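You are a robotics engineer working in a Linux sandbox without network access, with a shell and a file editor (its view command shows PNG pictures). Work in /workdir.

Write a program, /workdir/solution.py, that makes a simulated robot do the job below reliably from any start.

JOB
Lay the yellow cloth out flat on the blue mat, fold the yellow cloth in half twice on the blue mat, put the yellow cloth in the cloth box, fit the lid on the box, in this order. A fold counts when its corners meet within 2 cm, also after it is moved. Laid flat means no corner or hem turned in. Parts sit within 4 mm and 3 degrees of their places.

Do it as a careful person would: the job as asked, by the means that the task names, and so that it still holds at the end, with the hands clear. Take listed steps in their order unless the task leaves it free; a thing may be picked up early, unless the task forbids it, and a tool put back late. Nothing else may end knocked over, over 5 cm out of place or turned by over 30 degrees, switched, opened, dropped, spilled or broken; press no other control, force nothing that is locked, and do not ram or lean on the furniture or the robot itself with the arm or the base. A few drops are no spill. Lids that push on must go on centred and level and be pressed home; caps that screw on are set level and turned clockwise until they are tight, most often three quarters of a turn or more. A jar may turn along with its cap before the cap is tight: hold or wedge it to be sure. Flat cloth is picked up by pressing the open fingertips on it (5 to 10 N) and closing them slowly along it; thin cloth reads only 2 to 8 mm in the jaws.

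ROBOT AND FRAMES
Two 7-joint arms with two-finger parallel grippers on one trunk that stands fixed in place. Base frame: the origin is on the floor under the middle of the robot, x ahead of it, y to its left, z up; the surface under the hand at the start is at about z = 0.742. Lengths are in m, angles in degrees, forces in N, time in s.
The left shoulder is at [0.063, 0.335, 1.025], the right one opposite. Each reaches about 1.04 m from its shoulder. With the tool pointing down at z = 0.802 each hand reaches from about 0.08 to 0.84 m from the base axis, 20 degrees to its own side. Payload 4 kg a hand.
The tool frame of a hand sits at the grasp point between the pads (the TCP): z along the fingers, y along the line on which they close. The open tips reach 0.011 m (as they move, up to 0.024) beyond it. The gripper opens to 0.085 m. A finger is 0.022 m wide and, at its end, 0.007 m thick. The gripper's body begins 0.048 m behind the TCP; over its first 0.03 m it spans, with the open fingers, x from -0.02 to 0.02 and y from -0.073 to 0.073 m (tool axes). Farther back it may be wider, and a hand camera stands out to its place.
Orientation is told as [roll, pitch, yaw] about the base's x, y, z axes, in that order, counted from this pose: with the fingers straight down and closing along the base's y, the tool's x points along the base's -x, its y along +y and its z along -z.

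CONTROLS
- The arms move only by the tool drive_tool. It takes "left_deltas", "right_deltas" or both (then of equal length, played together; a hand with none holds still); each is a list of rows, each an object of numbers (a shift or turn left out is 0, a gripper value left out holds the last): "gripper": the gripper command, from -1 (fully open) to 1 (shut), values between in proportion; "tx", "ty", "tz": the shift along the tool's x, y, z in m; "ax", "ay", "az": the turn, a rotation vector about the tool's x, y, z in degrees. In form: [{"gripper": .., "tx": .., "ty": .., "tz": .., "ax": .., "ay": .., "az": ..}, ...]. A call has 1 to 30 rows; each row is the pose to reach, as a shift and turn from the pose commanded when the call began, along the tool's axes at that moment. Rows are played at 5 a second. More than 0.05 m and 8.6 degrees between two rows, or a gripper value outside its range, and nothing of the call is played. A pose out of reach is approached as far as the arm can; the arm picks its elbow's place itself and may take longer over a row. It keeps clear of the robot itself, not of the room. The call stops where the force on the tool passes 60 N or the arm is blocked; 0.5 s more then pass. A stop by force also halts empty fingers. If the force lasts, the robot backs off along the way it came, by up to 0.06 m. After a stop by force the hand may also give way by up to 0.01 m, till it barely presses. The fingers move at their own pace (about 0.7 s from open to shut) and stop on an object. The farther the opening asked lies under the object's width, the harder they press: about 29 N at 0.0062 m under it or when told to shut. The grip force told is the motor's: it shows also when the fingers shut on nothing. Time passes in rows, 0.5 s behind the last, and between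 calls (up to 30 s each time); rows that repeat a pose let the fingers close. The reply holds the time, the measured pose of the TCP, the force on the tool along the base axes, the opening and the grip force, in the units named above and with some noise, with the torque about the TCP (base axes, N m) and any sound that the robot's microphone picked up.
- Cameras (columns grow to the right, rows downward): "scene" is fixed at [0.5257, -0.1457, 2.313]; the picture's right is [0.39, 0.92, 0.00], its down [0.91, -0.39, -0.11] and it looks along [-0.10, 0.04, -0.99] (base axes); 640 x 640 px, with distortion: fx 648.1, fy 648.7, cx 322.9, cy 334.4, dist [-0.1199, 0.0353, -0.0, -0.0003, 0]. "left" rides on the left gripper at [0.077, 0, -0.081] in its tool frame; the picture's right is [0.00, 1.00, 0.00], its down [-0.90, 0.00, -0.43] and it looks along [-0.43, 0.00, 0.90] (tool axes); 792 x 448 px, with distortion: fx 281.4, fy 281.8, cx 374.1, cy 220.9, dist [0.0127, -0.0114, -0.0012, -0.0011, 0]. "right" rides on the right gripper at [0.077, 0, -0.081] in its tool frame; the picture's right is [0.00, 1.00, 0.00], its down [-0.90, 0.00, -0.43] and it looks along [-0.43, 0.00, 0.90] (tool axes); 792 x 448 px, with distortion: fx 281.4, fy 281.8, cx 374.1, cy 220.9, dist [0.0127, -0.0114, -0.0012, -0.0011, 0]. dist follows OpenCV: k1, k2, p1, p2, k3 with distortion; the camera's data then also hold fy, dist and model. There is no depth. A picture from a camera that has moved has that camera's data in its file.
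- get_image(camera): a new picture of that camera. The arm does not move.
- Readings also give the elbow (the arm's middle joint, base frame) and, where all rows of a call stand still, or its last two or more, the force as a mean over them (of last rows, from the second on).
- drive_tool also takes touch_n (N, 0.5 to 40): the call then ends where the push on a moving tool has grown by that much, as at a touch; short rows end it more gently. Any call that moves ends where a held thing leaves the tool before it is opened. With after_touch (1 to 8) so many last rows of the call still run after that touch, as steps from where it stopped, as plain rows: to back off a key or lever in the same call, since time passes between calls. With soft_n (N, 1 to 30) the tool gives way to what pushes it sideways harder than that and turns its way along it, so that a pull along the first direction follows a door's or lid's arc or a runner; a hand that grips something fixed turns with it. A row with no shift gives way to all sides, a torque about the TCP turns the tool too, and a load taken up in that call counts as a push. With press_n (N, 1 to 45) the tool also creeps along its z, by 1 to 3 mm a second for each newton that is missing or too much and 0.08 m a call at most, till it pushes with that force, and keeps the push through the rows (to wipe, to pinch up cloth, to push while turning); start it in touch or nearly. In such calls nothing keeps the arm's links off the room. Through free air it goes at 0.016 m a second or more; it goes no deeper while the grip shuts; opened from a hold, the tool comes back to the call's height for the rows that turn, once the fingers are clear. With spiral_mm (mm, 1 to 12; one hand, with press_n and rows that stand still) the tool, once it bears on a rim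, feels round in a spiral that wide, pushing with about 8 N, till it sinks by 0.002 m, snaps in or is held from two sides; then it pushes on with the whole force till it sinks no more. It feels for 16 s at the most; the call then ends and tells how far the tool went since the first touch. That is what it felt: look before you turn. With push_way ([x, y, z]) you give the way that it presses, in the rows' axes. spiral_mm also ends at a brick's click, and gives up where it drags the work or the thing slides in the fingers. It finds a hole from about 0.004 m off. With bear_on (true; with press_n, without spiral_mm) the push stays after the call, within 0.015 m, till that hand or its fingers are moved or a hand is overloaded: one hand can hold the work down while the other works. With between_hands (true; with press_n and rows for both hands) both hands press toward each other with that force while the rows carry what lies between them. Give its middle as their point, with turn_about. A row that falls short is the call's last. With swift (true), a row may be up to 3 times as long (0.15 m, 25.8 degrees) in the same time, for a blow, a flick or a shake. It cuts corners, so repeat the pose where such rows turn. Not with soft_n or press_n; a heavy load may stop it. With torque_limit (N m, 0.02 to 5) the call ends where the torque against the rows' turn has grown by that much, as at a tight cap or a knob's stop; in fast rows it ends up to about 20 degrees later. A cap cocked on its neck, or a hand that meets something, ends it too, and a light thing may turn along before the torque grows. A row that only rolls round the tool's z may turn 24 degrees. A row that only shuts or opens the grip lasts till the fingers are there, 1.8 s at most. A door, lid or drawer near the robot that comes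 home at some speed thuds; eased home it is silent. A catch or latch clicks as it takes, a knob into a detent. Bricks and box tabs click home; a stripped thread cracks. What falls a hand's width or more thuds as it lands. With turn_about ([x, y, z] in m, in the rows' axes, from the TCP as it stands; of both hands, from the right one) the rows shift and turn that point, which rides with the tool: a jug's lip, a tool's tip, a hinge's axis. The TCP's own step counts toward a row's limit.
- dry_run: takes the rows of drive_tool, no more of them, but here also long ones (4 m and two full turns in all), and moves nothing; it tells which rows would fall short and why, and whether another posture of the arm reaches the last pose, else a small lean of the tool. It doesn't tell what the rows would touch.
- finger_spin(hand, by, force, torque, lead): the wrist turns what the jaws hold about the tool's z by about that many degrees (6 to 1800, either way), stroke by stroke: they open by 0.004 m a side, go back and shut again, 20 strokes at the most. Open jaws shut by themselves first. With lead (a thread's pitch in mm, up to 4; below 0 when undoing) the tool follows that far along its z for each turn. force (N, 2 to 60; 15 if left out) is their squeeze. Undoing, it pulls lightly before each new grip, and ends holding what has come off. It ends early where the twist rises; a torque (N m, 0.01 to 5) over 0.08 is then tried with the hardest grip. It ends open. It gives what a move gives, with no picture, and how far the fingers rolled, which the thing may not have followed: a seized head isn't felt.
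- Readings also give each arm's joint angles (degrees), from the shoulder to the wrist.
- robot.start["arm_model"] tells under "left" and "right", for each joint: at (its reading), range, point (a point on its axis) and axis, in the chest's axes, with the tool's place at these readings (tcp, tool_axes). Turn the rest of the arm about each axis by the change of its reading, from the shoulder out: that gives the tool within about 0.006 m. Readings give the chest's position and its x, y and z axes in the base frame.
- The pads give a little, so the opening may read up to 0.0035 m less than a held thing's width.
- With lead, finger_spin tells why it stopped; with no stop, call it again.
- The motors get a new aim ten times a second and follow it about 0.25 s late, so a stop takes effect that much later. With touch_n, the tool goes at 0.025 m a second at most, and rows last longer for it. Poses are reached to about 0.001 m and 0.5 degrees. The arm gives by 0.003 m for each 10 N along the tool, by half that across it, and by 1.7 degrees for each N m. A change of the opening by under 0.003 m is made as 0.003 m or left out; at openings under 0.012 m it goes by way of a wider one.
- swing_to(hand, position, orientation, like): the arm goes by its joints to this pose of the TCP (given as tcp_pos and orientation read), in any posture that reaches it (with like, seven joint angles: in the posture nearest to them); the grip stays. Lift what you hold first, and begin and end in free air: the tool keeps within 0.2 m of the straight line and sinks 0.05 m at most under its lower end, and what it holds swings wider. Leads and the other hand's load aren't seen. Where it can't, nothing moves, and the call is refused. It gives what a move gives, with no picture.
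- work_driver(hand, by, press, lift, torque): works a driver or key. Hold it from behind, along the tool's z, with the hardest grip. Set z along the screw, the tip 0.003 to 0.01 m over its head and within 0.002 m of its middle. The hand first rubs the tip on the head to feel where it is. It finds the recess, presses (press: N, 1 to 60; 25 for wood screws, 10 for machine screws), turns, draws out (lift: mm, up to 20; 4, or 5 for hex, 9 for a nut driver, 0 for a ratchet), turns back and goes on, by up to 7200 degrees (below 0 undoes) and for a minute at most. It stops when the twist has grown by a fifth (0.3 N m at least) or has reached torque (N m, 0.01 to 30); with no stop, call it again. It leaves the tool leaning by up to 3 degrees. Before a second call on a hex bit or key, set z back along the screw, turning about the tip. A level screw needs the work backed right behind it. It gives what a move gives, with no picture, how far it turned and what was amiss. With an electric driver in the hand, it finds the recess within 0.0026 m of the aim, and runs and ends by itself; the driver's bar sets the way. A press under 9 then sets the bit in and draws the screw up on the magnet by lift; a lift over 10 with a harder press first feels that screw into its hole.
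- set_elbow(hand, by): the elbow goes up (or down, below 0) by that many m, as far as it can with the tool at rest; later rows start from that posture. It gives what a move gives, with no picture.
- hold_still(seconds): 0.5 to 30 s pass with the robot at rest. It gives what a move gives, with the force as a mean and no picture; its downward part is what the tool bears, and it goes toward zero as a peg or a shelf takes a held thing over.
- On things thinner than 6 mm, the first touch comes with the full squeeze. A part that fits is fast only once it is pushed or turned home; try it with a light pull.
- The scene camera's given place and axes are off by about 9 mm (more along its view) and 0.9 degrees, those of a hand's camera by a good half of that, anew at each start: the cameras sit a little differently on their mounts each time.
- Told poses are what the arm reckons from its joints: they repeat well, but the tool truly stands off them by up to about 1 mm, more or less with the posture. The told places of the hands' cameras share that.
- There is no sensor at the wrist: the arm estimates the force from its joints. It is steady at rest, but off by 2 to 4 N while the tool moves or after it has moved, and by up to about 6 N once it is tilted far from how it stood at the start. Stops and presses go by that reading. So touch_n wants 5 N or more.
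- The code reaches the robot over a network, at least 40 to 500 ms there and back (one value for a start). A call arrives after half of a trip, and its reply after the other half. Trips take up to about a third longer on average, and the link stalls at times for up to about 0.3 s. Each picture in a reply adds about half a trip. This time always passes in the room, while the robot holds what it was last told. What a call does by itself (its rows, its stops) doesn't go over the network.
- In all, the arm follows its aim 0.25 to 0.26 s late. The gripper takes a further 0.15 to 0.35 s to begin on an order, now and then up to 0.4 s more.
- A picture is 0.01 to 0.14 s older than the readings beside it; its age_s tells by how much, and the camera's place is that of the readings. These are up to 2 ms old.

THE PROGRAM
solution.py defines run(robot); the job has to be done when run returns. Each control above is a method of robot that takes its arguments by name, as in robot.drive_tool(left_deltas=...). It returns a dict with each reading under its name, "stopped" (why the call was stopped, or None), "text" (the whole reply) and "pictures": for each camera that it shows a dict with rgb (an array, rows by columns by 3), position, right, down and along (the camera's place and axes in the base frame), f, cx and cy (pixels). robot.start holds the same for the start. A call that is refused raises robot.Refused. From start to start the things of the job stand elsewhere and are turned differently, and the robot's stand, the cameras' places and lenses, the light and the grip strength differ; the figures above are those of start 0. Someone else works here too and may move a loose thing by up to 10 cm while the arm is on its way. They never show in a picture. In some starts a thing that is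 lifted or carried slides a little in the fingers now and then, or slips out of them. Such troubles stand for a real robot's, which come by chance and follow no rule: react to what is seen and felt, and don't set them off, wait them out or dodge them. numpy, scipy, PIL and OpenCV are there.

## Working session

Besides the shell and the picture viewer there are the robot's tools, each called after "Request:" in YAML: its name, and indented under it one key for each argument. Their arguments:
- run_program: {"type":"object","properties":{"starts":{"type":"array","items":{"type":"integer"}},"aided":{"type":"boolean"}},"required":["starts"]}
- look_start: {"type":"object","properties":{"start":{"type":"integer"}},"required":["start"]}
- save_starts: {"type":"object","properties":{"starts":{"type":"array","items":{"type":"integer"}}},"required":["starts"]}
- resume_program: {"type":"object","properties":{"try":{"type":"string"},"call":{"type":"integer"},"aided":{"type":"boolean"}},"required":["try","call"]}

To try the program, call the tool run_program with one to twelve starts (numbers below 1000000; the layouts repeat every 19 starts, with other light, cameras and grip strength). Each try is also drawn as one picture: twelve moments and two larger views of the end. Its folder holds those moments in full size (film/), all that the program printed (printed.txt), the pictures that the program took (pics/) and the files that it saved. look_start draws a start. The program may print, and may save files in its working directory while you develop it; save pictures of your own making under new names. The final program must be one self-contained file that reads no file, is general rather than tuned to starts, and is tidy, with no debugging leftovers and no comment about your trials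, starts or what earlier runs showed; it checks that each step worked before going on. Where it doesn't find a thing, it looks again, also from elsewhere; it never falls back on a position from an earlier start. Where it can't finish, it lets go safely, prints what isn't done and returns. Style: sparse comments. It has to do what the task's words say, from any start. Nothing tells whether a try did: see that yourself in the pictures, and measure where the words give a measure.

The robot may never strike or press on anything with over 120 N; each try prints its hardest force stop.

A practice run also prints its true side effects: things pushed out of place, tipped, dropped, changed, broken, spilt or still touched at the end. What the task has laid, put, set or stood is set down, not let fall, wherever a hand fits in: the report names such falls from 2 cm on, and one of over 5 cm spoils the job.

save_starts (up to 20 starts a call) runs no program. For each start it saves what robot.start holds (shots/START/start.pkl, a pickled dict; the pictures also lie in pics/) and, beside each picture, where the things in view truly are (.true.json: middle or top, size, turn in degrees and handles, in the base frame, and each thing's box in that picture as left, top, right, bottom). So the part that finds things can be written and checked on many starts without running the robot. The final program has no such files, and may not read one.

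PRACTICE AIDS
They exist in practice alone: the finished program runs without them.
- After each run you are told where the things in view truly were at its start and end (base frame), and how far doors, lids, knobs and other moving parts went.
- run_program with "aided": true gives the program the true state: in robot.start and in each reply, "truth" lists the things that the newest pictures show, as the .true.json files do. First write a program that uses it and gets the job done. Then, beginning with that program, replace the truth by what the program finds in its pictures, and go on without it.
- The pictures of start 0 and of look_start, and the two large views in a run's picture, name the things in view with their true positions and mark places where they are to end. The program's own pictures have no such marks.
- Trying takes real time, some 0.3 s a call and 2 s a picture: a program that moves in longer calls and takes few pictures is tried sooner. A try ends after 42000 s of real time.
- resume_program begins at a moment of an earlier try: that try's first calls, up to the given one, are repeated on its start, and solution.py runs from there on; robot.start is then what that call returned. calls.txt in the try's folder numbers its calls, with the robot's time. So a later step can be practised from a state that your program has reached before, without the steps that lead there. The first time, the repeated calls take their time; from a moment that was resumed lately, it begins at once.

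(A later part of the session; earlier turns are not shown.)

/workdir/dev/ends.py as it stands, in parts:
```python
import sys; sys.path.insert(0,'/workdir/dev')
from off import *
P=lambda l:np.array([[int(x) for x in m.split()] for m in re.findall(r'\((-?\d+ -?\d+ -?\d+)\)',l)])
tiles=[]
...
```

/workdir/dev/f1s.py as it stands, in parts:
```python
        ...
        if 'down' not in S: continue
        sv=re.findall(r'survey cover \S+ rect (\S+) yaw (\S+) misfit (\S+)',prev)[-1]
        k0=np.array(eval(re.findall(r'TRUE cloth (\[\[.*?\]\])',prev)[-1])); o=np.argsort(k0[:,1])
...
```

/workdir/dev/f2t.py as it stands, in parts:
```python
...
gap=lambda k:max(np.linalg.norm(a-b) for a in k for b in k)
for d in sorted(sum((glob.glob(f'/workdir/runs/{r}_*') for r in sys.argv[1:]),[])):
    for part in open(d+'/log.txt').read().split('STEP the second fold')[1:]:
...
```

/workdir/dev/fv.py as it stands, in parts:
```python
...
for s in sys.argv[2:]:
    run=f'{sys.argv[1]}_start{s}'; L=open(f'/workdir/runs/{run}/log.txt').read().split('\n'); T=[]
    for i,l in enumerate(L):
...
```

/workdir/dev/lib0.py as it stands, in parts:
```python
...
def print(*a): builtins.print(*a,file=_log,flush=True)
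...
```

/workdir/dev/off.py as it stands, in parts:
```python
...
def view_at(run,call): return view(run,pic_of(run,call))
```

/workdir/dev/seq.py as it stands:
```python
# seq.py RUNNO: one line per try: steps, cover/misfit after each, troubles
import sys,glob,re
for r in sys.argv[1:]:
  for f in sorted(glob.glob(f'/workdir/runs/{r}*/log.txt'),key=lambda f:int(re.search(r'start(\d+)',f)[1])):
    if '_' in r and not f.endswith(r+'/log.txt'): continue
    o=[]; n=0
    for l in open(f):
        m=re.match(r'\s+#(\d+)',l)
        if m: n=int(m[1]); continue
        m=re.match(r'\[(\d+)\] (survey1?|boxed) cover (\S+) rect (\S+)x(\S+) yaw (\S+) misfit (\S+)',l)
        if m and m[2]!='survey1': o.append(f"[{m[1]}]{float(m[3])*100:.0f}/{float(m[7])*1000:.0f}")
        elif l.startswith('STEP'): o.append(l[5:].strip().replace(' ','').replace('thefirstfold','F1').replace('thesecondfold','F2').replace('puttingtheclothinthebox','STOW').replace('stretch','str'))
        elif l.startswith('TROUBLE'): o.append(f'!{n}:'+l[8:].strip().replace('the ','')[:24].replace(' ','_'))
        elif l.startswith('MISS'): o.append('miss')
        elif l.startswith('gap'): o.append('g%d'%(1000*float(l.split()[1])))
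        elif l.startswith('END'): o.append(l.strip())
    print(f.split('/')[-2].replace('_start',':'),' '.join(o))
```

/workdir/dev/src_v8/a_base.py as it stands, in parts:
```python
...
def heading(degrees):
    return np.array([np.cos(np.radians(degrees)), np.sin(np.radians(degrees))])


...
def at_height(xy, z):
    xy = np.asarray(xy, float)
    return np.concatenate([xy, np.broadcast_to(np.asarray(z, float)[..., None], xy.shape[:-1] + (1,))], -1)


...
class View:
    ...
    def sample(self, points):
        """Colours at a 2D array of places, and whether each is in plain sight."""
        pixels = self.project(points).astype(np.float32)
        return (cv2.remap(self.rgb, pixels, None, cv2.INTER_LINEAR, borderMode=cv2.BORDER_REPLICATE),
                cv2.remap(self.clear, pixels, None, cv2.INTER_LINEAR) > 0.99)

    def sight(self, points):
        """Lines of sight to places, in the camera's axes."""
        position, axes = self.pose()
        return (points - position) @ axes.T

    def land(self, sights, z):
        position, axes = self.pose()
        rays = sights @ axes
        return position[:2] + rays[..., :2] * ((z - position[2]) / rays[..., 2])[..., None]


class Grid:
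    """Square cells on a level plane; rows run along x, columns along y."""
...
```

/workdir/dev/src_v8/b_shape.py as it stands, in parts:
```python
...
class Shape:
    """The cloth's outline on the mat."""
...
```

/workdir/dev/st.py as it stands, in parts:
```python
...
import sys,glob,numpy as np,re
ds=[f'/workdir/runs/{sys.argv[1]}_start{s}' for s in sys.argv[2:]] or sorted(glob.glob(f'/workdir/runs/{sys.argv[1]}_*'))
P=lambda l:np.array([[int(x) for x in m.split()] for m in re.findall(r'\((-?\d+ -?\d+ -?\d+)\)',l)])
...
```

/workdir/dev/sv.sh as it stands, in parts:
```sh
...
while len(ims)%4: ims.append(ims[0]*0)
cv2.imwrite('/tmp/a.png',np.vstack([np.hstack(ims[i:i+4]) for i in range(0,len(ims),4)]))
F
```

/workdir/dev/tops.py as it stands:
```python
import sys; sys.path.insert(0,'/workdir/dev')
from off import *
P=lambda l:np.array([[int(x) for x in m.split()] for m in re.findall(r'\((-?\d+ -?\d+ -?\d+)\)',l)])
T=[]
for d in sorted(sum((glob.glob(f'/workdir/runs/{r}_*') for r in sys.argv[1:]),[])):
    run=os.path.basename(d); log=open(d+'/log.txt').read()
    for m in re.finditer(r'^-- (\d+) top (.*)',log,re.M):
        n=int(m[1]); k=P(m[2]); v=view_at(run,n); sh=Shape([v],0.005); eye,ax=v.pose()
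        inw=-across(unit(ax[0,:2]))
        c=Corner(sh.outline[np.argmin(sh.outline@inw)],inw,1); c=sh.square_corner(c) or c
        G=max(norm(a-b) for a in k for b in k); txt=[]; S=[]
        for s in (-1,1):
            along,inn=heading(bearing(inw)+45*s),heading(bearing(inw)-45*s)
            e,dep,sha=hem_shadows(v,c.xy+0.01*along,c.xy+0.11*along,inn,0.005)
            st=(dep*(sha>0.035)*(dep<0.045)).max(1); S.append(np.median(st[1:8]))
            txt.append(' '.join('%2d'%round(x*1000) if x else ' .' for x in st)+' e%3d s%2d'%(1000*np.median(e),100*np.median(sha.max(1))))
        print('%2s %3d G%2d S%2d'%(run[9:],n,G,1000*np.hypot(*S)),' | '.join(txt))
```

```bash
cd /workdir; python3 dev/seq.py 092 | cut -c1-420; python3 dev/f2t.py 092 | cut -c1-250; python3 dev/st.py 092 | sed 's/| dra [^|]*//g; s/| rel [^|]*//; s/| gat [^|]*//'; python3 dev/tops.py 092
```

```text
092:52 [38]21/79 open g260 [73]68/14 draw [82]99/10 F1 [99]51/7 F2 [133]26/11 STOW [157]26/12 [163]23/17 [174]20/34 open g301 [208]25/37 open g291 [244]30/76 open g279 [280]33/29 edge35 g318
092:53 !31:(suppressed)_stopped_in_ [52]28/73 open g206 [85]58/67 hem25 g198 [107]65/27 edge29 g255 [129]62/37 draw [138]94/57 edge35 g309 [159]72/7 draw [168]101/6 F1 [185]51/8 F2 [218]26/7 STOW [248]26/8 !280:(suppressed)_stopped_in_
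092:54 [38]30/84 open g305 [72]47/132 edge30 g254 [94]67/17 draw [103]100/6 F1 [120]51/6 F2 [168]26/9 STOW [198]26/8 END 5
092:55 [38]23/84 open g261 [72]31/54 hem24 g186 [91]46/46 edge28 g195 [111]60/29 edge30 g282 [134]62/16 hem30 g253 [155]70/14 draw [164]100/11 F1 [181]51/8 F2 [215]25/6 STOW [237]24/13 END 5
092:56 [38]22/61 open g351 [72]33/92 open g287 [106]41/133 hem24 g175 [126]68/55 edge28 g302 [147]69/16 draw [156]100/10 brush [166]100/6 F1 [183]51/8 F2 [223]26/8 STOW [253]25/13
092:57 [38]23/57 open miss g289 [84]40/43 edge35 g297 [105]65/17 draw [114]100/4 F1 [131]50/7 F2 !146:a_corner_is_tucked_under [150]50/14 edge35 g310 [171]66/15 edge34 g303 [192]71/7 draw [201]100/5 F1 [219]50/12 F2 [247]25/14 STOW [269]26/16
092:58 [38]26/71 open g348 [74]48/101 edge27 g299 [98]69/9 draw [107]100/4 F1 [124]51/5 F2 [159]25/8 STOW [181]26/16 !203:(suppressed)_stopped_in_ END 5
092:59 [38]25/44 open miss !47:cloth_is_no_longer_where [56]26/52 open g295 [91]72/39 hem31 g259 [112]69/16 draw [121]100/14 brush [131]100/7 F1 [148]51/9 F2 [182]25/9 STOW [206]28/22 [209]25/19 [220]32/45 open miss g306 [261]65/106 edge34 g306 [286]68/16 draw [295]100/9 brush
092:61 [38]25/83 open g186 [72]78/37 edge34 g309 [95]70/6 draw [104]98/5 F1 [121]51/5 F2 [155]25/8 STOW [179]27/15 [185]25/12 [196]36/46 open g350 [230]31/78 open g208 [263]59/51 hem22 miss g162 [289]58/36 hem27 !298:(suppressed)_stopped_in_ miss
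092:63 [38]27/45 open g347 [73]47/128 edge28 g249 [95]61/38 edge31 g278 [120]60/17 hem29 g252 [142]68/23 draw [151]100/7 F1 [168]51/7 F2 [202]25/6 STOW [224]25/12 END 5
092:65 [38]25/50 open miss miss g257 [90]58/101 edge29 g305 [112]68/11 draw [121]100/7 F1 [138]51/6 F2 [172]26/9 STOW [196]27/14 [202]26/14 [213]25/43 open g369 [249]44/105 edge34 g318 [271]33/81 hem32 miss g279 [299]29/107 hem33
092:67 [38]29/63 open g319 [75]55/94 edge27 g305 [96]69/9 draw [105]100/6 F1 [122]51/6 F2 [157]25/9 STOW [189]26/13 END 5
52:125 y  1 -10 in 15 -17 l:1.9 r:1.5 hang xz ( 22   4)( -1  -1)( 14   7) down ( 19 -14)(  7   0)( 13  -9) G23 G22 G32
53:211 y -4 -11 in 16 -17 l:2.1 r:1.6 hang xz ( 12   0)(  2  -3)( 15   4) down ( -1 -16)( 10   0)( 16  -7) G20 G20 G18 G13
54:161 y -2  -2 in 12 -19 l:1.6 r:1.6 hang xz ( 17   1)(  7  -3)( 18   3) down ( 14 -12)( 11  -1)( 18  -4) G18 G18 G19 G24 G17
55:207 y  2  -1 in 15 -17 l:2.1 r:1.6 hang xz ( 16   3)( -1   0)(  5   2) down (  2 -14)(  2  -3)(  4  -1) G14 G12 G6
56:216 y -6 -11 in 15 -21 l:1.5 r:1.5 hang xz ( 17   1)( 10   1)( 23   7) down (  0 -16)(  8   0)( 20  -8) G26 G27 G22 G22
57:239 y  5   4 in 20 -14 l:2.5 r:1.5 l:2.1 hang xz (  8  14)( -6   0)(  8   4) down ( -2 -36)( -3  -1)(  5  -1) G36 G34 G22
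58:151 y  1   1 in 15 -17 l:2.0 r:1.6 l:1.6 hang xz ( 10  -3)( -1  -5)(  9  -2) down ( -2 -12)(  4   2)(  9   1) G17 G15 G24 G17
59:174 y  1  -3 in 14 -19 l:1.7 r:1.7 hang xz ( 15   3)(  4   0)(  9   0) down ( -1 -13)(  2   1)( 10  -1) G16 G17
61:147 y  3   1 in 19 -14 l:1.7 r:2.0 hang xz (  2   5)( -3  -1)(  3   4) down ( -3 -16)(  2  -2)(  1  -3) G17 G16 G37
63:195 y  5  -1 in 17 -14 l:1.7 r:1.7 hang xz (  4   7)( -6   3)(  2   4) down ( -1 -17)(  2  -6)(  6  -3) G17 G15 G6
65:164 y  2   0 in 17 -14 l:1.9 r:1.6 hang xz (  8  -1)( -8  -1)(  2   2) down (  4 -11)( -5  -3)(  4  -3) G12 G13 G37
67:149 y  1  -2 in 18 -13 l:1.9 r:1.7 l:1.7 hang xz ( 15   1)( -1  -1)( 15   3) down (  0  -9)( -3   1)( 15  -5) G19 G18 G13 G30 G21
52:148 r:9.2/22 r:10.0/24 r:10.0/23 | top (18 -14)(6 0)(11 -9)G22 | top (13 -11)(3 0)(0 -32)G32
53:239 r:2.8/24 | top (0 -16)(11 0)(16 -6)G20 | top (0 -15)(10 0)(5 -5)G18 | top (3 -10)(6 3)(5 -7)G13
54:189 r:2.6/36 | top (14 -12)(10 -1)(17 -3)G18 | top (15 -12)(11 -1)(10 -3)G19 | top (13 -1)(8 4)(1 -19)G24 | top (13 -2)(9 3)(1 -12)G17
55:228 r:2.9/35 | top (3 -12)(2 -2)(3 0)G12 | top (1 -2)(-2 1)(0 -4)G6
56:244 r:2.4/44 | top (0 -16)(8 0)(21 -7)G27 | top (0 -16)(8 0)(13 -6)G22 | top (9 6)(10 10)(14 -3)G22
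57:260 r:2.9/25 | top (-3 -34)(-4 0)(5 -1)G34 | top (3 -22)(-5 -1)(-6 -13)G22
58:172 r:2.3/34 | top (-1 -10)(4 2)(9 1)G15 | top (1 -5)(2 1)(-11 -19)G24 | top (0 -5)(2 1)(-10 -11)G17
59:197 r:10.1/39 r:9.2/35 r:8.7/38 | top (-1 -14)(3 0)(11 -2)G17 
61:170 r:10.4/30 r:10.9/29 r:10.9/30 | top (-2 -14)(4 -3)(2 -4)G16 | top (-4 -11)(2 3)(-20 -27)G37
63:215 r:2.9/34 | top (0 -15)(2 -5)(5 -3)G15 | top (5 -4)(2 -1)(2 -4)G6
65:187 r:10.0/24 r:10.8/21 r:9.7/20 | top (4 -12)(-4 -3)(5 -3)G13 | top (6 -7)(-2 1)(-25 -28)G37
67:180 r:8.4/38 r:9.6/38 r:9.1/42 | top (2 -8)(-2 0)(15 -4)G18 | top (2 -8)(-2 0)(8 -4)G13 | top (2 -10)(0 2)(-10 -27)G30 | top (1 -11)(0 1)(-9 -17)G21
52 136 G22 S12 13 12 12 12 13 14 13 12 12 11 e  1 s18 |  8  7  6  5  5  4  4  3  .  . e  1 s 9
52 160 G32 S26  .  .  2  2  .  3  5  7  9  9 e  1 s 7 | 33 31 30 29 26 24 23 21 20  . e  1 s14
53 221 G20 S16 17  .  . 17 17 17 16 15 14 13 e  1 s15 |  .  5  4  .  .  .  .  .  .  . e  1 s 1
53 229 G18 S 7  .  .  .  7  8  8  8  .  .  8 e  1 s 4 |  5  3  .  .  .  .  .  .  .  . e  1 s 1
53 251 G13 S 9  .  .  .  8  9  9 10 10  9 10 e  0 s 4 | 10  9  8  6  4  .  .  .  .  . e  2 s 4
54 171 G18 S12 15  . 15 15 13 12 12 11  .  . e  2 s 4 |  .  .  .  .  .  .  .  .  4 29 e  0 s 1
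54 179 G19 S 6  8  .  8  8  8  6  .  .  .  . e  2 s 3 |  .  .  .  .  .  .  .  .  .  . e  1 s 1
54 201 G24 S16  .  .  .  .  .  .  .  .  .  6 e  1 s 1 | 21 19 18 17 16 16 15 15 12  . e  2 s 9
54 209 G17 S 9  .  .  .  .  .  .  .  .  .  . e  1 s 1 | 13 11 11  .  9  9  9  8  8  . e  1 s10
55 218 G12 S 0  5  4  .  .  .  .  .  .  .  . e  1 s 1 |  .  .  .  .  .  .  .  .  .  . e  1 s 2
55 240 G 6 S 4  .  .  .  .  .  .  4  4  4  . e  1 s 2 |  7  7  6  5  4  .  4  4  .  . e  1 s 4
56 226 G27 S15 20 18 16 16 15 14 14 14 12  . e  1 s12 |  .  3  .  .  .  .  .  .  .  . e  1 s 1
56 234 G22 S 8 13 10  9  9  9  8  8  8  8  8 e  0 s10 |  6  .  .  .  .  .  .  .  .  . e  1 s 1
56 256 G22 S10 17 13 11 11 11 10  9 10 10  9 e  1 s15 | 16  9  6  4  3  2  .  .  .  . e  2 s 6
57 250 G34 S 0  .  .  .  .  .  .  9  .  .  . e  0 s 2 |  .  .  .  .  .  .  .  .  .  . e  2 s 1
57 272 G22 S 6  .  2  .  .  .  .  2  2  2  . e  1 s 2 | 14 13  .  9  9  .  .  7  6  . e  1 s 5
58 162 G15 S 7  9  .  8  8  8  7  .  .  .  . e  1 s 3 |  .  .  .  .  .  .  .  .  .  . e  0 s 1
58 184 G24 S15  .  .  .  .  .  .  .  .  .  . e  3 s 1 | 20 20 18 17 16 14 12 12 11 10 e  2 s 7
58 192 G17 S 9  .  .  .  .  .  .  .  .  .  . e  2 s 1 | 12 11 10  9  9  9  8  8  7  . e  2 s 6
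59 185 G17 S10 12  .  . 11 11  . 10 10 10  9 e  0 s 4 |  .  .  .  .  .  .  .  .  .  . e  2 s 2
61 158 G16 S 5  4  5  .  5  6  6  6  6  6  6 e  0 s 5 |  .  4  .  3  .  .  .  .  .  . e  1 s 2
61 182 G37 S23  .  .  .  .  .  .  .  .  .  . e  2 s 0 |  9 26 26 26 24 22  . 19 18 16 e  3 s 7
63 205 G15 S 5  5  5  .  .  6  6  5  .  .  . e  1 s 3 |  .  .  .  .  .  .  .  .  .  . e  1 s 1
63 227 G 6 S 0  .  .  .  .  .  5  5  .  .  . e  0 s 1 |  .  .  .  .  .  .  2  2  2  . e  2 s 2
65 175 G13 S 0  .  .  .  8  .  .  .  .  8  8 e  0 s 2 |  .  .  .  .  .  .  .  .  .  . e  1 s 1
65 199 G37 S 0  2  .  .  .  .  .  .  .  .  . e  5 s 0 | 11 28 27  .  .  .  . 18 17  . e  1 s 3
67 160 G18 S13 15  . 14 14 14 13  .  .  . 11 e  0 s 4 |  .  .  .  .  .  .  .  .  .  . e  0 s 2
67 168 G13 S 8 10  .  8  9  9  9  9  9  .  . e  0 s 5 |  .  .  .  .  .  .  .  .  .  . e  2 s 2
67 192 G30 S19  .  .  .  .  .  .  .  .  .  . e  2 s 1 |  . 24 23 21 19  .  .  . 15 14 e  3 s 4
67 200 G21 S 0  .  .  .  .  .  .  .  .  .  . e  2 s 1 |  . 13 12 11  .  .  .  .  9  8 e  2 s 4
```

```bash
cd /workdir; cat > dev/cv.py <<'F'
import sys; sys.path.insert(0,'/workdir/dev')
from off import *
P=lambda l:np.array([[int(x) for x in m.split()] for m in re.findall(r'\((-?\d+ -?\d+ -?\d+)\)',l)])
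ims=[]
for a in sys.argv[2:]:
    s,n=a.split(':'); run=f'{sys.argv[1]}_start{s}'; v=view_at(run,int(n)); sh=Shape([v],0.006)
    g=Grid(sh.centre-0.12,sh.centre+0.1199,0.0005); rgb,_=v.sample(at_height(g.xy,0.006))
    im=np.ascontiguousarray(rgb[...,::-1].astype(np.uint8))
    m=re.search(rf'^-- {n} top (.*)',open(f'/workdir/runs/{run}/log.txt').read(),re.M)
    if m and sh.centre[1]<-0.2:
        for p in P(m[1])/1000:
            q=v.land(v.sight(p),0.006); cv2.circle(im,tuple(int(x) for x in ((q-g.low)/g.cell)[::-1]),2,(0,0,255),-1)
    cv2.putText(im,a,(5,470),0,0.7,(0,0,255),2); ims.append(im)
while len(ims)%4: ims.append(ims[0]*0)
cv2.imwrite('/tmp/a.png',np.vstack([np.hstack(ims[i:i+4]) for i in range(0,len(ims),4)]))
F
python3 dev/cv.py 092 52:160 59:206 61:182 65:199 67:192 67:200 56:256 57:272; for s in 52 59 61 65 67 56 57; do echo $s; grep -E "boxed|STAGG" runs/092_start$s/log.txt | cut -c1-66 | tr '\n' ' '; echo; grep -E " released " runs/092_start$s/log.txt | cut -c1-100; done
```

```text
52
STAGGER [6.0, 13.0] [157] boxed cover 0.260 rect 0.181x0.187 yaw -2 misfit 0.012 corne STAGGER [30.0, 7.0] 
-- 154 released (-198 -192 5) (-195 -193 5) (-188 -207 5) (-207 -223 11) top 25 gaps [32, 32]
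59
STAGGER [0.0, 11.0] [206] boxed cover 0.278 rect 0.197x0.196 yaw -3 misfit 0.022 corne 
-- 203 released (-223 -200 5) (-190 -190 5) (-179 -177 8) (-182 -176 11) top 27 gaps [48, 49]
61
STAGGER [0.0, 6.0] [179] boxed cover 0.267 rect 0.188x0.189 yaw -2 misfit 0.015 corne STAGGER [25.0, 0.0] 
-- 176 released (-213 -210 10) (-193 -200 5) (-182 -188 5) (-185 -191 16) top 24 gaps [33, 37]
65
STAGGER [0.0, 8.0] [196] boxed cover 0.268 rect 0.190x0.187 yaw -7 misfit 0.014 corne STAGGER [27.0, 0.0] 
-- 193 released (-213 -212 7) (-176 -201 5) (-182 -192 5) (-180 -192 11) top 24 gaps [37, 38]
67
STAGGER [0.0, 14.0] STAGGER [0.0, 9.0] [189] boxed cover 0.263 rect 0.186x0.188 yaw -1 misfit 0.013 corne STAGGER [21.0, 0.0] STAGGER [12.0, 0.0] 
-- 186 released (-180 -242 10) (-165 -228 5) (-165 -216 6) (-165 -218 10) top 23 gaps [28, 30]
56
STAGGER [0.0, 17.0] STAGGER [0.0, 9.0] [253] boxed cover 0.254 rect 0.183x0.182 yaw 1 misfit 0.013 corner STAGGER [6.0, 11.0] 
-- 250 released (-248 -194 5) (-246 -191 5) (-258 -195 10) (-247 -204 23) top 27 gaps [20, 22]
57
STAGGER [0.0, 0.0] [269] boxed cover 0.260 rect 0.183x0.186 yaw -9 misfit 0.016 corne STAGGER [9.0, 2.0] 
-- 266 released (-158 -223 5) (-154 -245 6) (-161 -235 10) (-153 -223 8) top 27 gaps [22, 22]
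```

View /tmp/a.png

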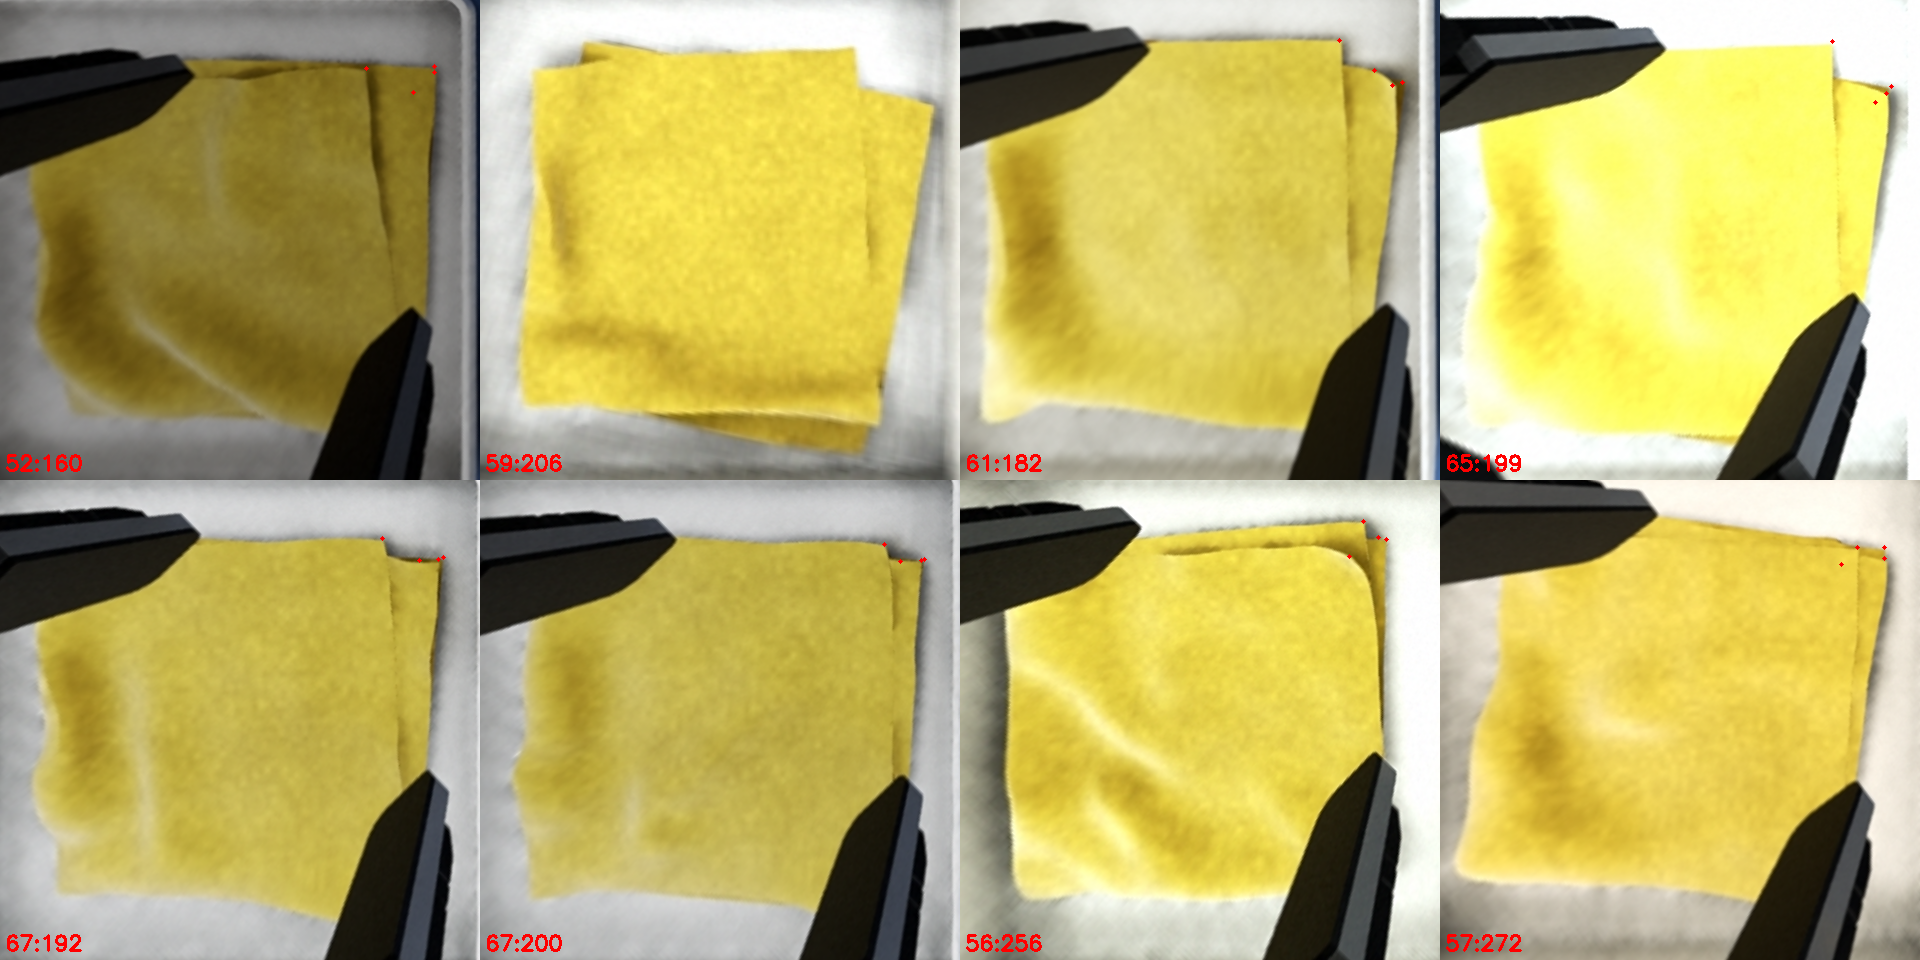

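```bash
cd /workdir; ls -la --time-style=full-iso dev/src_v*/f_fold.py | cut -c30-; ls runs/092_start52 | head -5; for d in runs/0[3-8]*; do if grep -q " gather " $d/log.txt 2>/dev/null && [[ $d != *089_* ]]; then echo "== $d $(stat -c %y $d/log.txt | cut -c9-16)"; grep -B4 " gather " $d/log.txt | grep -oE "GRIP.*| w 0\.[0-9]+ [0-9.]+" | tail -2 | tr '\n' ' '; grep -E "^-- [0-9]+ (gather|drawn|released|boxed|hang|over|lift|up|laid)" $d/log.txt | sed -n '/ gather /,$p' | sed -E 's/^-- [0-9]+ ([a-z0-9]+) .*[ \[]([0-9]+)\]$/\1:\2/' | head -8 | tr '\n' ' '; echo; fi; done 2>&1 | cut -c1-170 | paste - - | cut -c1-200
```

```text
 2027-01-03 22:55:20.720320663 +0000 dev/src_v1/f_fold.py
 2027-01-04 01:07:25.294374136 +0000 dev/src_v2/f_fold.py
 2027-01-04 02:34:57.153708606 +0000 dev/src_v3/f_fold.py
 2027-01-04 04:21:05.030584613 +0000 dev/src_v4/f_fold.py
 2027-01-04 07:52:41.086608514 +0000 dev/src_v5/f_fold.py
 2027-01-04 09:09:51.808266132 +0000 dev/src_v6/f_fold.py
 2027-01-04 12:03:18.851511804 +0000 dev/src_v7/f_fold.py
 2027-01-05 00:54:32.368422302 +0000 dev/src_v8/f_fold.py
calls.txt
film
film.png
log.txt
m038_survey.jpg
== runs/031_start1 03 23:18	 w 0.0067 3.1  w 0.0032 29.9 gather:117 boxed:117 
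== runs/035_start5 04 01:44	 w 0.0705 0.6  w 0.0699 0.1 gather:15 boxed:17 
== runs/035_start8 04 01:49	 w 0.0046 12.2 GRIP 0 r:4.6/12 gather:23 boxed:19 
== runs/045_start12 04 04:53	 w 0.0059 19.2 GRIP 0 r:5.9/19 gather:22 boxed:21 
== runs/049_start12 04 05:26	 w 0.0096 27.9 GRIP 0 r:9.6/28 gather:7 boxed:17 
== runs/053_start12 04 05:58	 w 0.0025 31.0 GRIP 0 r:2.5/31 gather:7 released:7 boxed:7 
== runs/054_start12 04 06:45	 w 0.0019 28.9 GRIP 0 r:1.9/29 gather:19 drawn:18 drawn:23 boxed:24 
== runs/054_start3 04 07:04	 w 0.0023 31.1 GRIP 0 r:2.3/31 gather:18 drawn:19 drawn:21 boxed:21 
== runs/054_start7 04 06:46	 w 0.0023 40.8 GRIP 0 r:2.3/41 gather:15 drawn:14 drawn:15 boxed:15 
== runs/057_start10 04 08:56	 w 0.0032 11.5 GRIP 0 r:3.2/12 gather:28 drawn:28 drawn:26 boxed:27 
== runs/059_start0 04 09:54	 w 0.0027 28.8 GRIP 0 r:2.7/29 gather:20 drawn:19 drawn:27 boxed:28 
== runs/059_start1 04 10:17	 w 0.0032 30.4 GRIP 0 r:3.2/30 gather:23 drawn:23 drawn:21 boxed:21 
== runs/059_start11 04 09:44	 w 0.0024 14.9 GRIP 0 r:2.4/15 gather:44 drawn:43 drawn:26 boxed:38 
== runs/059_start13 04 10:43	 w 0.0029 39.5 GRIP 0 r:2.9/40 gather:32 drawn:32 drawn:39 
== runs/059_start14 04 09:54	 w 0.0023 44.8 GRIP 0 r:2.3/45 gather:32 drawn:31 drawn:28 boxed:28 
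== runs/059_start15 04 09:54	 w 0.0028 39.3 GRIP 0 r:2.8/39 gather:19 drawn:20 drawn:17 boxed:23 
== runs/059_start2 04 09:53	 w 0.0028 33.0 GRIP 0 r:2.8/33 gather:17 drawn:17 drawn:12 boxed:13 
== runs/059_start4 04 09:45	 w 0.0028 28.8 GRIP 0 r:2.8/29 gather:17 drawn:16 drawn:7 boxed:9 
== runs/059_start6 04 09:42	 w 0.0032 10.3 GRIP 0 r:3.2/10 gather:18 drawn:16 drawn:19 boxed:17 
== runs/062_start6 04 11:49	 w 0.0096 27.8 GRIP 0 r:9.6/28 gather:11 drawn:17 drawn:21 boxed:39 
== runs/063_start6 04 12:00	 w 0.0027 30.1 GRIP 0 r:2.7/30 gather:16 drawn:14 drawn:10 released:10 
== runs/064_start10 04 13:34	 w 0.0029 36.9 GRIP 0 r:2.9/37 gather:13 drawn:13 drawn:8 released:8 boxed:8 
== runs/064_start11 04 13:20	 w 0.0029 35.0 GRIP 1 r:2.9/35 gather:16 drawn:14 drawn:9 released:10 boxed:10 up:31 hang:34 
== runs/064_start12 04 13:36	 w 0.0028 30.8 GRIP 0 r:2.8/31 gather:12 drawn:13 drawn:12 released:6 boxed:7 
== runs/064_start15 04 13:29	 w 0.002 14.3 GRIP 1 r:2.0/14 gather:14 drawn:16 drawn:17 released:17 boxed:17 up:16 hang:19 up:25 
== runs/064_start16 04 13:25	 w 0.0028 26.9 GRIP 0 r:2.8/27 gather:16 drawn:16 drawn:16 released:15 boxed:15 up:17 hang:25 up:29 
== runs/064_start3 04 13:26	 w 0.0026 30.8 GRIP 0 r:2.6/31 gather:26 drawn:27 drawn:33 released:33 boxed:33 up:24 hang:28 up:34 
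== runs/064_start4 04 13:32	 w 0.0097 25.9 GRIP 0 r:9.7/26 gather:21 drawn:23 drawn:39 released:38 boxed:38 
== runs/064_start5 04 12:55	 w 0.0024 25.9 GRIP 0 r:2.4/26 gather:25 drawn:25 drawn:27 released:26 boxed:26 
== runs/064_start6 04 13:24	 w 0.0027 30.0 GRIP 0 r:2.7/30 gather:28 drawn:28 drawn:27 released:27 boxed:27 up:12 hang:12 up:25 
== runs/064_start7 04 13:31	 w 0.0029 41.1 GRIP 1 r:2.9/41 gather:22 drawn:21 drawn:18 released:17 boxed:17 up:19 hang:12 up:19 
== runs/081_start10 04 17:07	 w 0.0029 12.0 GRIP 0 r:2.9/12 gather:14 drawn:13 drawn:12 released:12 boxed:12 
== runs/085_start10 04 21:25	 w 0.0024 37.0 GRIP 0 r:2.4/37 gather:16 drawn:15 drawn:17 released:17 
== runs/088_start10 04 22:14	 w 0.0016 36.9 GRIP 0 r:1.6/37 gather:19 lift:24 drawn:24 drawn:36 drawn:49 released:50 
```

```bash
cd /workdir; for v in 6 7; do echo "=== v$v"; sed -n '/def touch/,/def corner_under/p' dev/src_v$v/d_cloth.py | grep -v DBG; sed -n '/def stow/,/box, body/p' dev/src_v$v/f_fold.py | grep -E "travel|move|pinch_here"; done; for s in 11 15 7 4; do grep -B7 " gather " runs/064_start$s/log.txt | head -8 | grep -oE "GRIP.*|r \[[^]]*\]| w 0\.[0-9]+ [0-9.]+" | tr '\n' ' '; echo; done; grep -h -B9 " gather " runs/089*/log.txt runs/092*/log.txt | grep SHUT | tr '\n' ' '
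```

```text
=== v6
    def touch(self, hands):
        self.move(0.02, **{h: spot(z=min(0.014, self.arms.at[h][2])) for h in hands})
        for hand in hands:
            if not self.arms.move({hand: spot(z=-0.018)}, 0.004, touch_n=6):
                raise Trouble("the fingers did not meet the mat")

    def slide_fingers(self, widths, press, still=0):
        """Open or shut the fingers slowly while their tips press on the cloth. still: the way to a finger that stays in place."""
        paths = {}
        for h, width in widths.items():
            at = self.arms.at[h]
            first, last = max(at[6], 0.015), max(width, 0.015)
            steps = [0] * int(at[6] == 0) + list(np.linspace(first, last, 1 + round(abs(last - first) / 0.005)))
            paths[h] = [spot(at[:2] + still * (at[6] - w) / 2, grip=w,
                             z=at[2] - press + finger_shortfall(at[6]) - finger_shortfall(w) + 0.0003 * (k % 2))
                        for k, w in enumerate(steps)] + [spot(grip=width)]
        self.move(**paths)

    def pinch_here(self, hands, press, still=0, thickest=0.006):
        """Press the open fingertips on the cloth, shut them and lift a little. Returns the hands that got nothing."""
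        arms = self.arms
        self.touch(hands)
        self.held.update({h: arms.at[h][3] for h in hands})
        with suppress(Slipped):
            self.slide_fingers(dict.fromkeys(hands, 0), press, still)
        lift = [spot(z=0.015, grip=0), spot()]
        paths = {h: lift for h in hands}
        anew = {h: [spot(z=arms.at[h][2] + 0.001), spot(grip=0.014), spot(), spot(grip=0), spot(), *lift] for h in hands}
        for _ in range(3):
            with suppress(Slipped):
                self.move(0.01, **paths)
            paths = {h: anew[h] for h in hands if arms.width(h) > 0.0007 and (arms.squeeze(h) < 8 or arms.width(h) > thickest)}
            if not paths:
                break
        empty = [h for h in hands if arms.width(h) < 0.0007]
        for h in empty:
            del self.held[h]
        return empty

    def corner_under(self, hand, corner):
        self.travel({"right": spot(edge + 0.03 * body, 0.09, slab.yaw - 180, 0.04, (0, 0))})
        self.move(0.03, right=spot(seen.xy + 0.01 * body, 0.05, tilt=-3 * body))
        if self.pinch_here(["right"], 0.003, body, thickest=0.02):
=== v7
    def touch(self, hands):
        self.move(0.02, **{h: spot(z=min(0.014, self.arms.at[h][2])) for h in hands})
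        for hand in hands:
            if not self.arms.move({hand: spot(z=-0.018)}, 0.004, touch_n=6):
                raise Trouble("the fingers did not meet the mat")

    def slide_fingers(self, widths, press, still=0):
        """Open or shut the fingers slowly while their tips press on the cloth. still: the way to a finger that stays in place."""
        paths = {}
        for h, width in widths.items():
            at = self.arms.at[h]
            first, last = max(at[6], 0.015), max(width, 0.015)
            steps = [0] * int(at[6] == 0) + list(np.linspace(first, last, 1 + round(abs(last - first) / 0.005)))
            paths[h] = [spot(at[:2] + still * (at[6] - w) / 2, grip=w,
                             z=at[2] - press + finger_shortfall(at[6]) - finger_shortfall(w) + 0.0003 * (k % 2))
                        for k, w in enumerate(steps)] + [spot(grip=width)]
        self.move(**paths)

    def pinch_here(self, hands, press, still=0, thickest=0.006):
        """Press the open fingertips on the cloth, shut them and lift a little. Returns the hands that got nothing."""
        arms = self.arms
        self.touch(hands)
        self.held.update({h: arms.at[h][3] for h in hands})
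        with suppress(Slipped):
            self.slide_fingers(dict.fromkeys(hands, 0), press, still)
        lift = [spot(z=0.015, grip=0), spot()]
        paths = {h: lift for h in hands}
        anew = {h: [spot(z=arms.at[h][2] + 0.001), spot(grip=0.014), spot(), spot(grip=0), spot(), *lift] for h in hands}
        for _ in range(3):
            with suppress(Slipped):
                self.move(0.01, **paths)
            paths = {h: anew[h] for h in hands if arms.width(h) > 0.0007 and (arms.squeeze(h) < 8 or arms.width(h) > thickest)}
            if not paths:
                break
        empty = [h for h in hands if arms.width(h) < 0.0007]
        for h in empty:
            del self.held[h]
        return empty

    def corner_under(self, hand, corner):
        self.travel({"right": spot(edge + 0.03 * body, 0.09, slab.yaw - 180, 0.04, (0, 0))})
        self.move(0.03, right=spot(seen.xy + 0.01 * body, 0.05, tilt=-3 * body))
        if self.pinch_here(["right"], 0.003, body, thickest=0.02):
r [0.005, -0.0514, 0.0134]  w 0.0404 0.5 r [0.0049, -0.0522, -0.001]  w 0.0404 0.1 r [0.0043, -0.0408, 0.0018]  w 0.0065 7.7 r [0.0031, -0.0398, 0.0152]  w 0.0053 4.1 GRIP 0 r:5.3/4 r [0.0028, -0.0401, 0.0152]  w 0.0029 35.0 GRIP 1 r:2.9/35 
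r [0.0089, -0.0344, 0.0012]  w 0.0088 30.7 r [0.0079, -0.033, 0.015]  w 0.0032 7.8 GRIP 0 r:3.2/8 r [0.0078, -0.0334, 0.0141]  w 0.0036 5.7 GRIP 1 r:3.6/6 r [0.008, -0.0335, 0.0145]  w 0.0028 38.7 GRIP 2 r:2.8/39 
r [0.0309, -0.0376, 0.0899]  w 0.0403 0.0 r [0.0295, -0.056, 0.0499]  w 0.0403 0.0 r [0.03, -0.0569, 0.0134]  w 0.0403 0.1 r [0.0301, -0.0569, -0.0012]  w 0.0403 0.5 r [0.0318, -0.0429, 0.0009]  w 0.0023 40.5 r [0.0295, -0.0442, 0.0147]  w 0.0023 40.8 GRIP 0 r:2.3/41 
r [0.004, -0.0402, 0.0907]  w 0.0405 0.1 r [0.0065, -0.0581, 0.0499]  w 0.0405 0.0 r [0.0063, -0.0577, 0.014]  w 0.0405 0.1 r [0.0062, -0.0575, -0.0012]  w 0.0405 0.2 r [0.0059, -0.0457, 0.001]  w 0.0099 27.2 r [0.0039, -0.0455, 0.0147]  w 0.0097 25.9 GRIP 0 r:9.7/26 
SHUT r:4.1/5 SHUT r:7.0/21 SHUT r:11.2/25 SHUT r:6.1/18 SHUT r:3.1/35 SHUT r:10.4/24 SHUT r:6.7/25 SHUT r:7.3/18 SHUT r:11.2/25 SHUT r:8.0/13 SHUT r:10.0/25 SHUT r:2.8/24 SHUT r:2.9/36 SHUT r:6.0/11 SHUT r:3.2/44 SHUT r:3.6/24 SHUT r:5.1/7 SHUT r:10.1/39 SHUT r:10.9/30 SHUT r:7.2/12 SHUT r:10.8/26 SHUT r:8.9/40 
```

```bash
cd /workdir; cat > dev/pg.py <<'F'
import sys; sys.path.insert(0,'/workdir/dev')
from off import *
P=lambda l:np.array([[int(x) for x in m.split()] for m in re.findall(r'\((-?\d+ -?\d+ -?\d+)\)',l)])
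out=[]
for d in sorted(sum((glob.glob(f'/workdir/runs/{r}_*') for r in sys.argv[1:]),[])):
    run=os.path.basename(d); log=open(d+'/log.txt').read()
    for m in re.finditer('STEP putting',log):
        part=log[m.end():]
        if ' gather ' not in part: continue
        part=part[:part.index(' gather ')]
        mv=re.findall(r'#(\d+) t=\S+ r \[([^\]]*)\] err \S+ yaw (\S+) F \[([^\]]*)\]',part); w=float(re.findall(r'GRIP \d r:([\d.]+)',part)[-1])
        n=int(mv[1][0])+1; yaw=float(mv[1][2])+180; v=view_at(run,n); pos=[np.array(eval(x[1])) for x in mv]
        body=heading(yaw+90); c=pos[2][:2]-0.01*body
        loc=np.mgrid[-0.11:0.11:0.0006,-0.02:0.07:0.0006].transpose(1,2,0); pl=c+loc@np.array([heading(yaw),body])
        im=np.ascontiguousarray(v.sample(at_height(pl,0.006))[0][...,::-1].astype(np.uint8))
        sv=re.findall(r'survey cover \S+ rect (\S+)',log[:m.start()])[-1]; top=re.findall(r' top (\d+) gaps',log[:m.start()])[-1]
        cv2.putText(im,run[9:]+' %.1f'%w,(3,15),0,0.55,(0,0,255),2); out.append((w,im,run[9:],sv,top,'touch %.1f shut %.1f moved %.1f'%(1000*pos[4][2],1000*pos[5][2],1000*(pos[5]-pos[4])[:2]@body),mv[5][3],re.findall(r'SHUT (.*)',part)[0]))
out.sort(key=lambda x:x[0]); ims=[o[1] for o in out]
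for o in out: print(o[0],*o[2:])
while len(ims)%11: ims.append(ims[0]*0)
cv2.imwrite('/tmp/a.png',np.vstack([np.hstack(ims[i:i+11]) for i in range(0,len(ims),11)]))
F
python3 dev/pg.py 089 092
```

```text
2.3 58 0.179x0.180 19 touch -1.5 shut 0.8 moved 17.2 1.5, -4.1, 6.3 r:5.1/7
2.4 40 0.185x0.179 19 touch -1.6 shut 0.6 moved 15.8 -0.7, -1.9, 6.1 r:4.1/5
2.4 45 0.187x0.180 21 touch -1.2 shut 2.4 moved 15.2 -1.5, -2.5, 10.2 r:3.1/35
2.4 56 0.181x0.183 17 touch -1.3 shut 3.3 moved 15.3 0.8, -2.4, 7.9 r:3.2/44
2.6 54 0.183x0.183 26 touch -1.4 shut 1.1 moved 16.4 -0.8, -1.3, 7.0 r:2.9/36
2.7 44 0.184x0.182 21 touch -0.8 shut 4.6 moved 14.5 2.4, -0.6, 7.7 r:6.1/18
2.7 49 0.179x0.180 17 touch -1.4 shut 2.9 moved 14.7 0.5, -3.6, 8.6 r:7.3/18
2.8 50 0.181x0.182 21 touch -1.4 shut 2.8 moved 15.7 -0.8, -3.5, 6.7 r:8.0/13
2.8 53 0.183x0.183 18 touch -1.4 shut 1.2 moved 16.2 -0.7, -1.5, 4.2 r:2.8/24
2.9 55 0.180x0.180 21 touch -1.7 shut 1.3 moved 16.1 -1.4, -1.1, 6.7 r:6.0/11
2.9 57 0.181x0.181 18 touch -1.3 shut 2.1 moved 16.7 0.3, 0.5, 8.4 r:3.6/24
2.9 63 0.179x0.181 21 touch -1.7 shut 3.1 moved 15.4 2.4, -1.4, 6.1 r:7.2/12
3.2 48 0.181x0.184 19 touch -1.4 shut 3.1 moved 15.5 1.8, -5.1, 11.0 r:6.7/25
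3.7 41 0.183x0.184 23 touch -1.4 shut 3.0 moved 14.2 2.1, -3.7, 8.2 r:7.0/21
8.7 59 0.183x0.179 22 touch -0.9 shut 1.4 moved 15.8 -0.5, 0.4, 3.3 r:10.1/39
9.1 67 0.181x0.180 14 touch -1.3 shut 0.8 moved 15.5 -1.1, -2.0, 5.8 r:8.9/40
9.7 65 0.186x0.179 23 touch -0.9 shut 1.3 moved 16.0 0.3, -3.3, 3.8 r:10.8/26
10.0 47 0.183x0.183 18 touch -0.9 shut 1.5 moved 14.9 0.9, -1.2, 2.3 r:10.4/24
10.0 52 0.185x0.181 28 touch -1.5 shut 0.9 moved 15.8 -0.4, -2.3, 6.6 r:10.0/25
10.8 50 0.184x0.181 22 touch -1.3 shut 0.7 moved 15.5 -0.1, -2.5, 3.4 r:11.2/25
10.9 61 0.177x0.182 18 touch -1.4 shut 0.7 moved 17.1 0.7, -1.5, 7.5 r:10.9/30
11.2 42 0.182x0.183 22 touch -1.1 shut 1.0 moved 16.5 0.4, -2.9, 6.1 r:11.2/25
```

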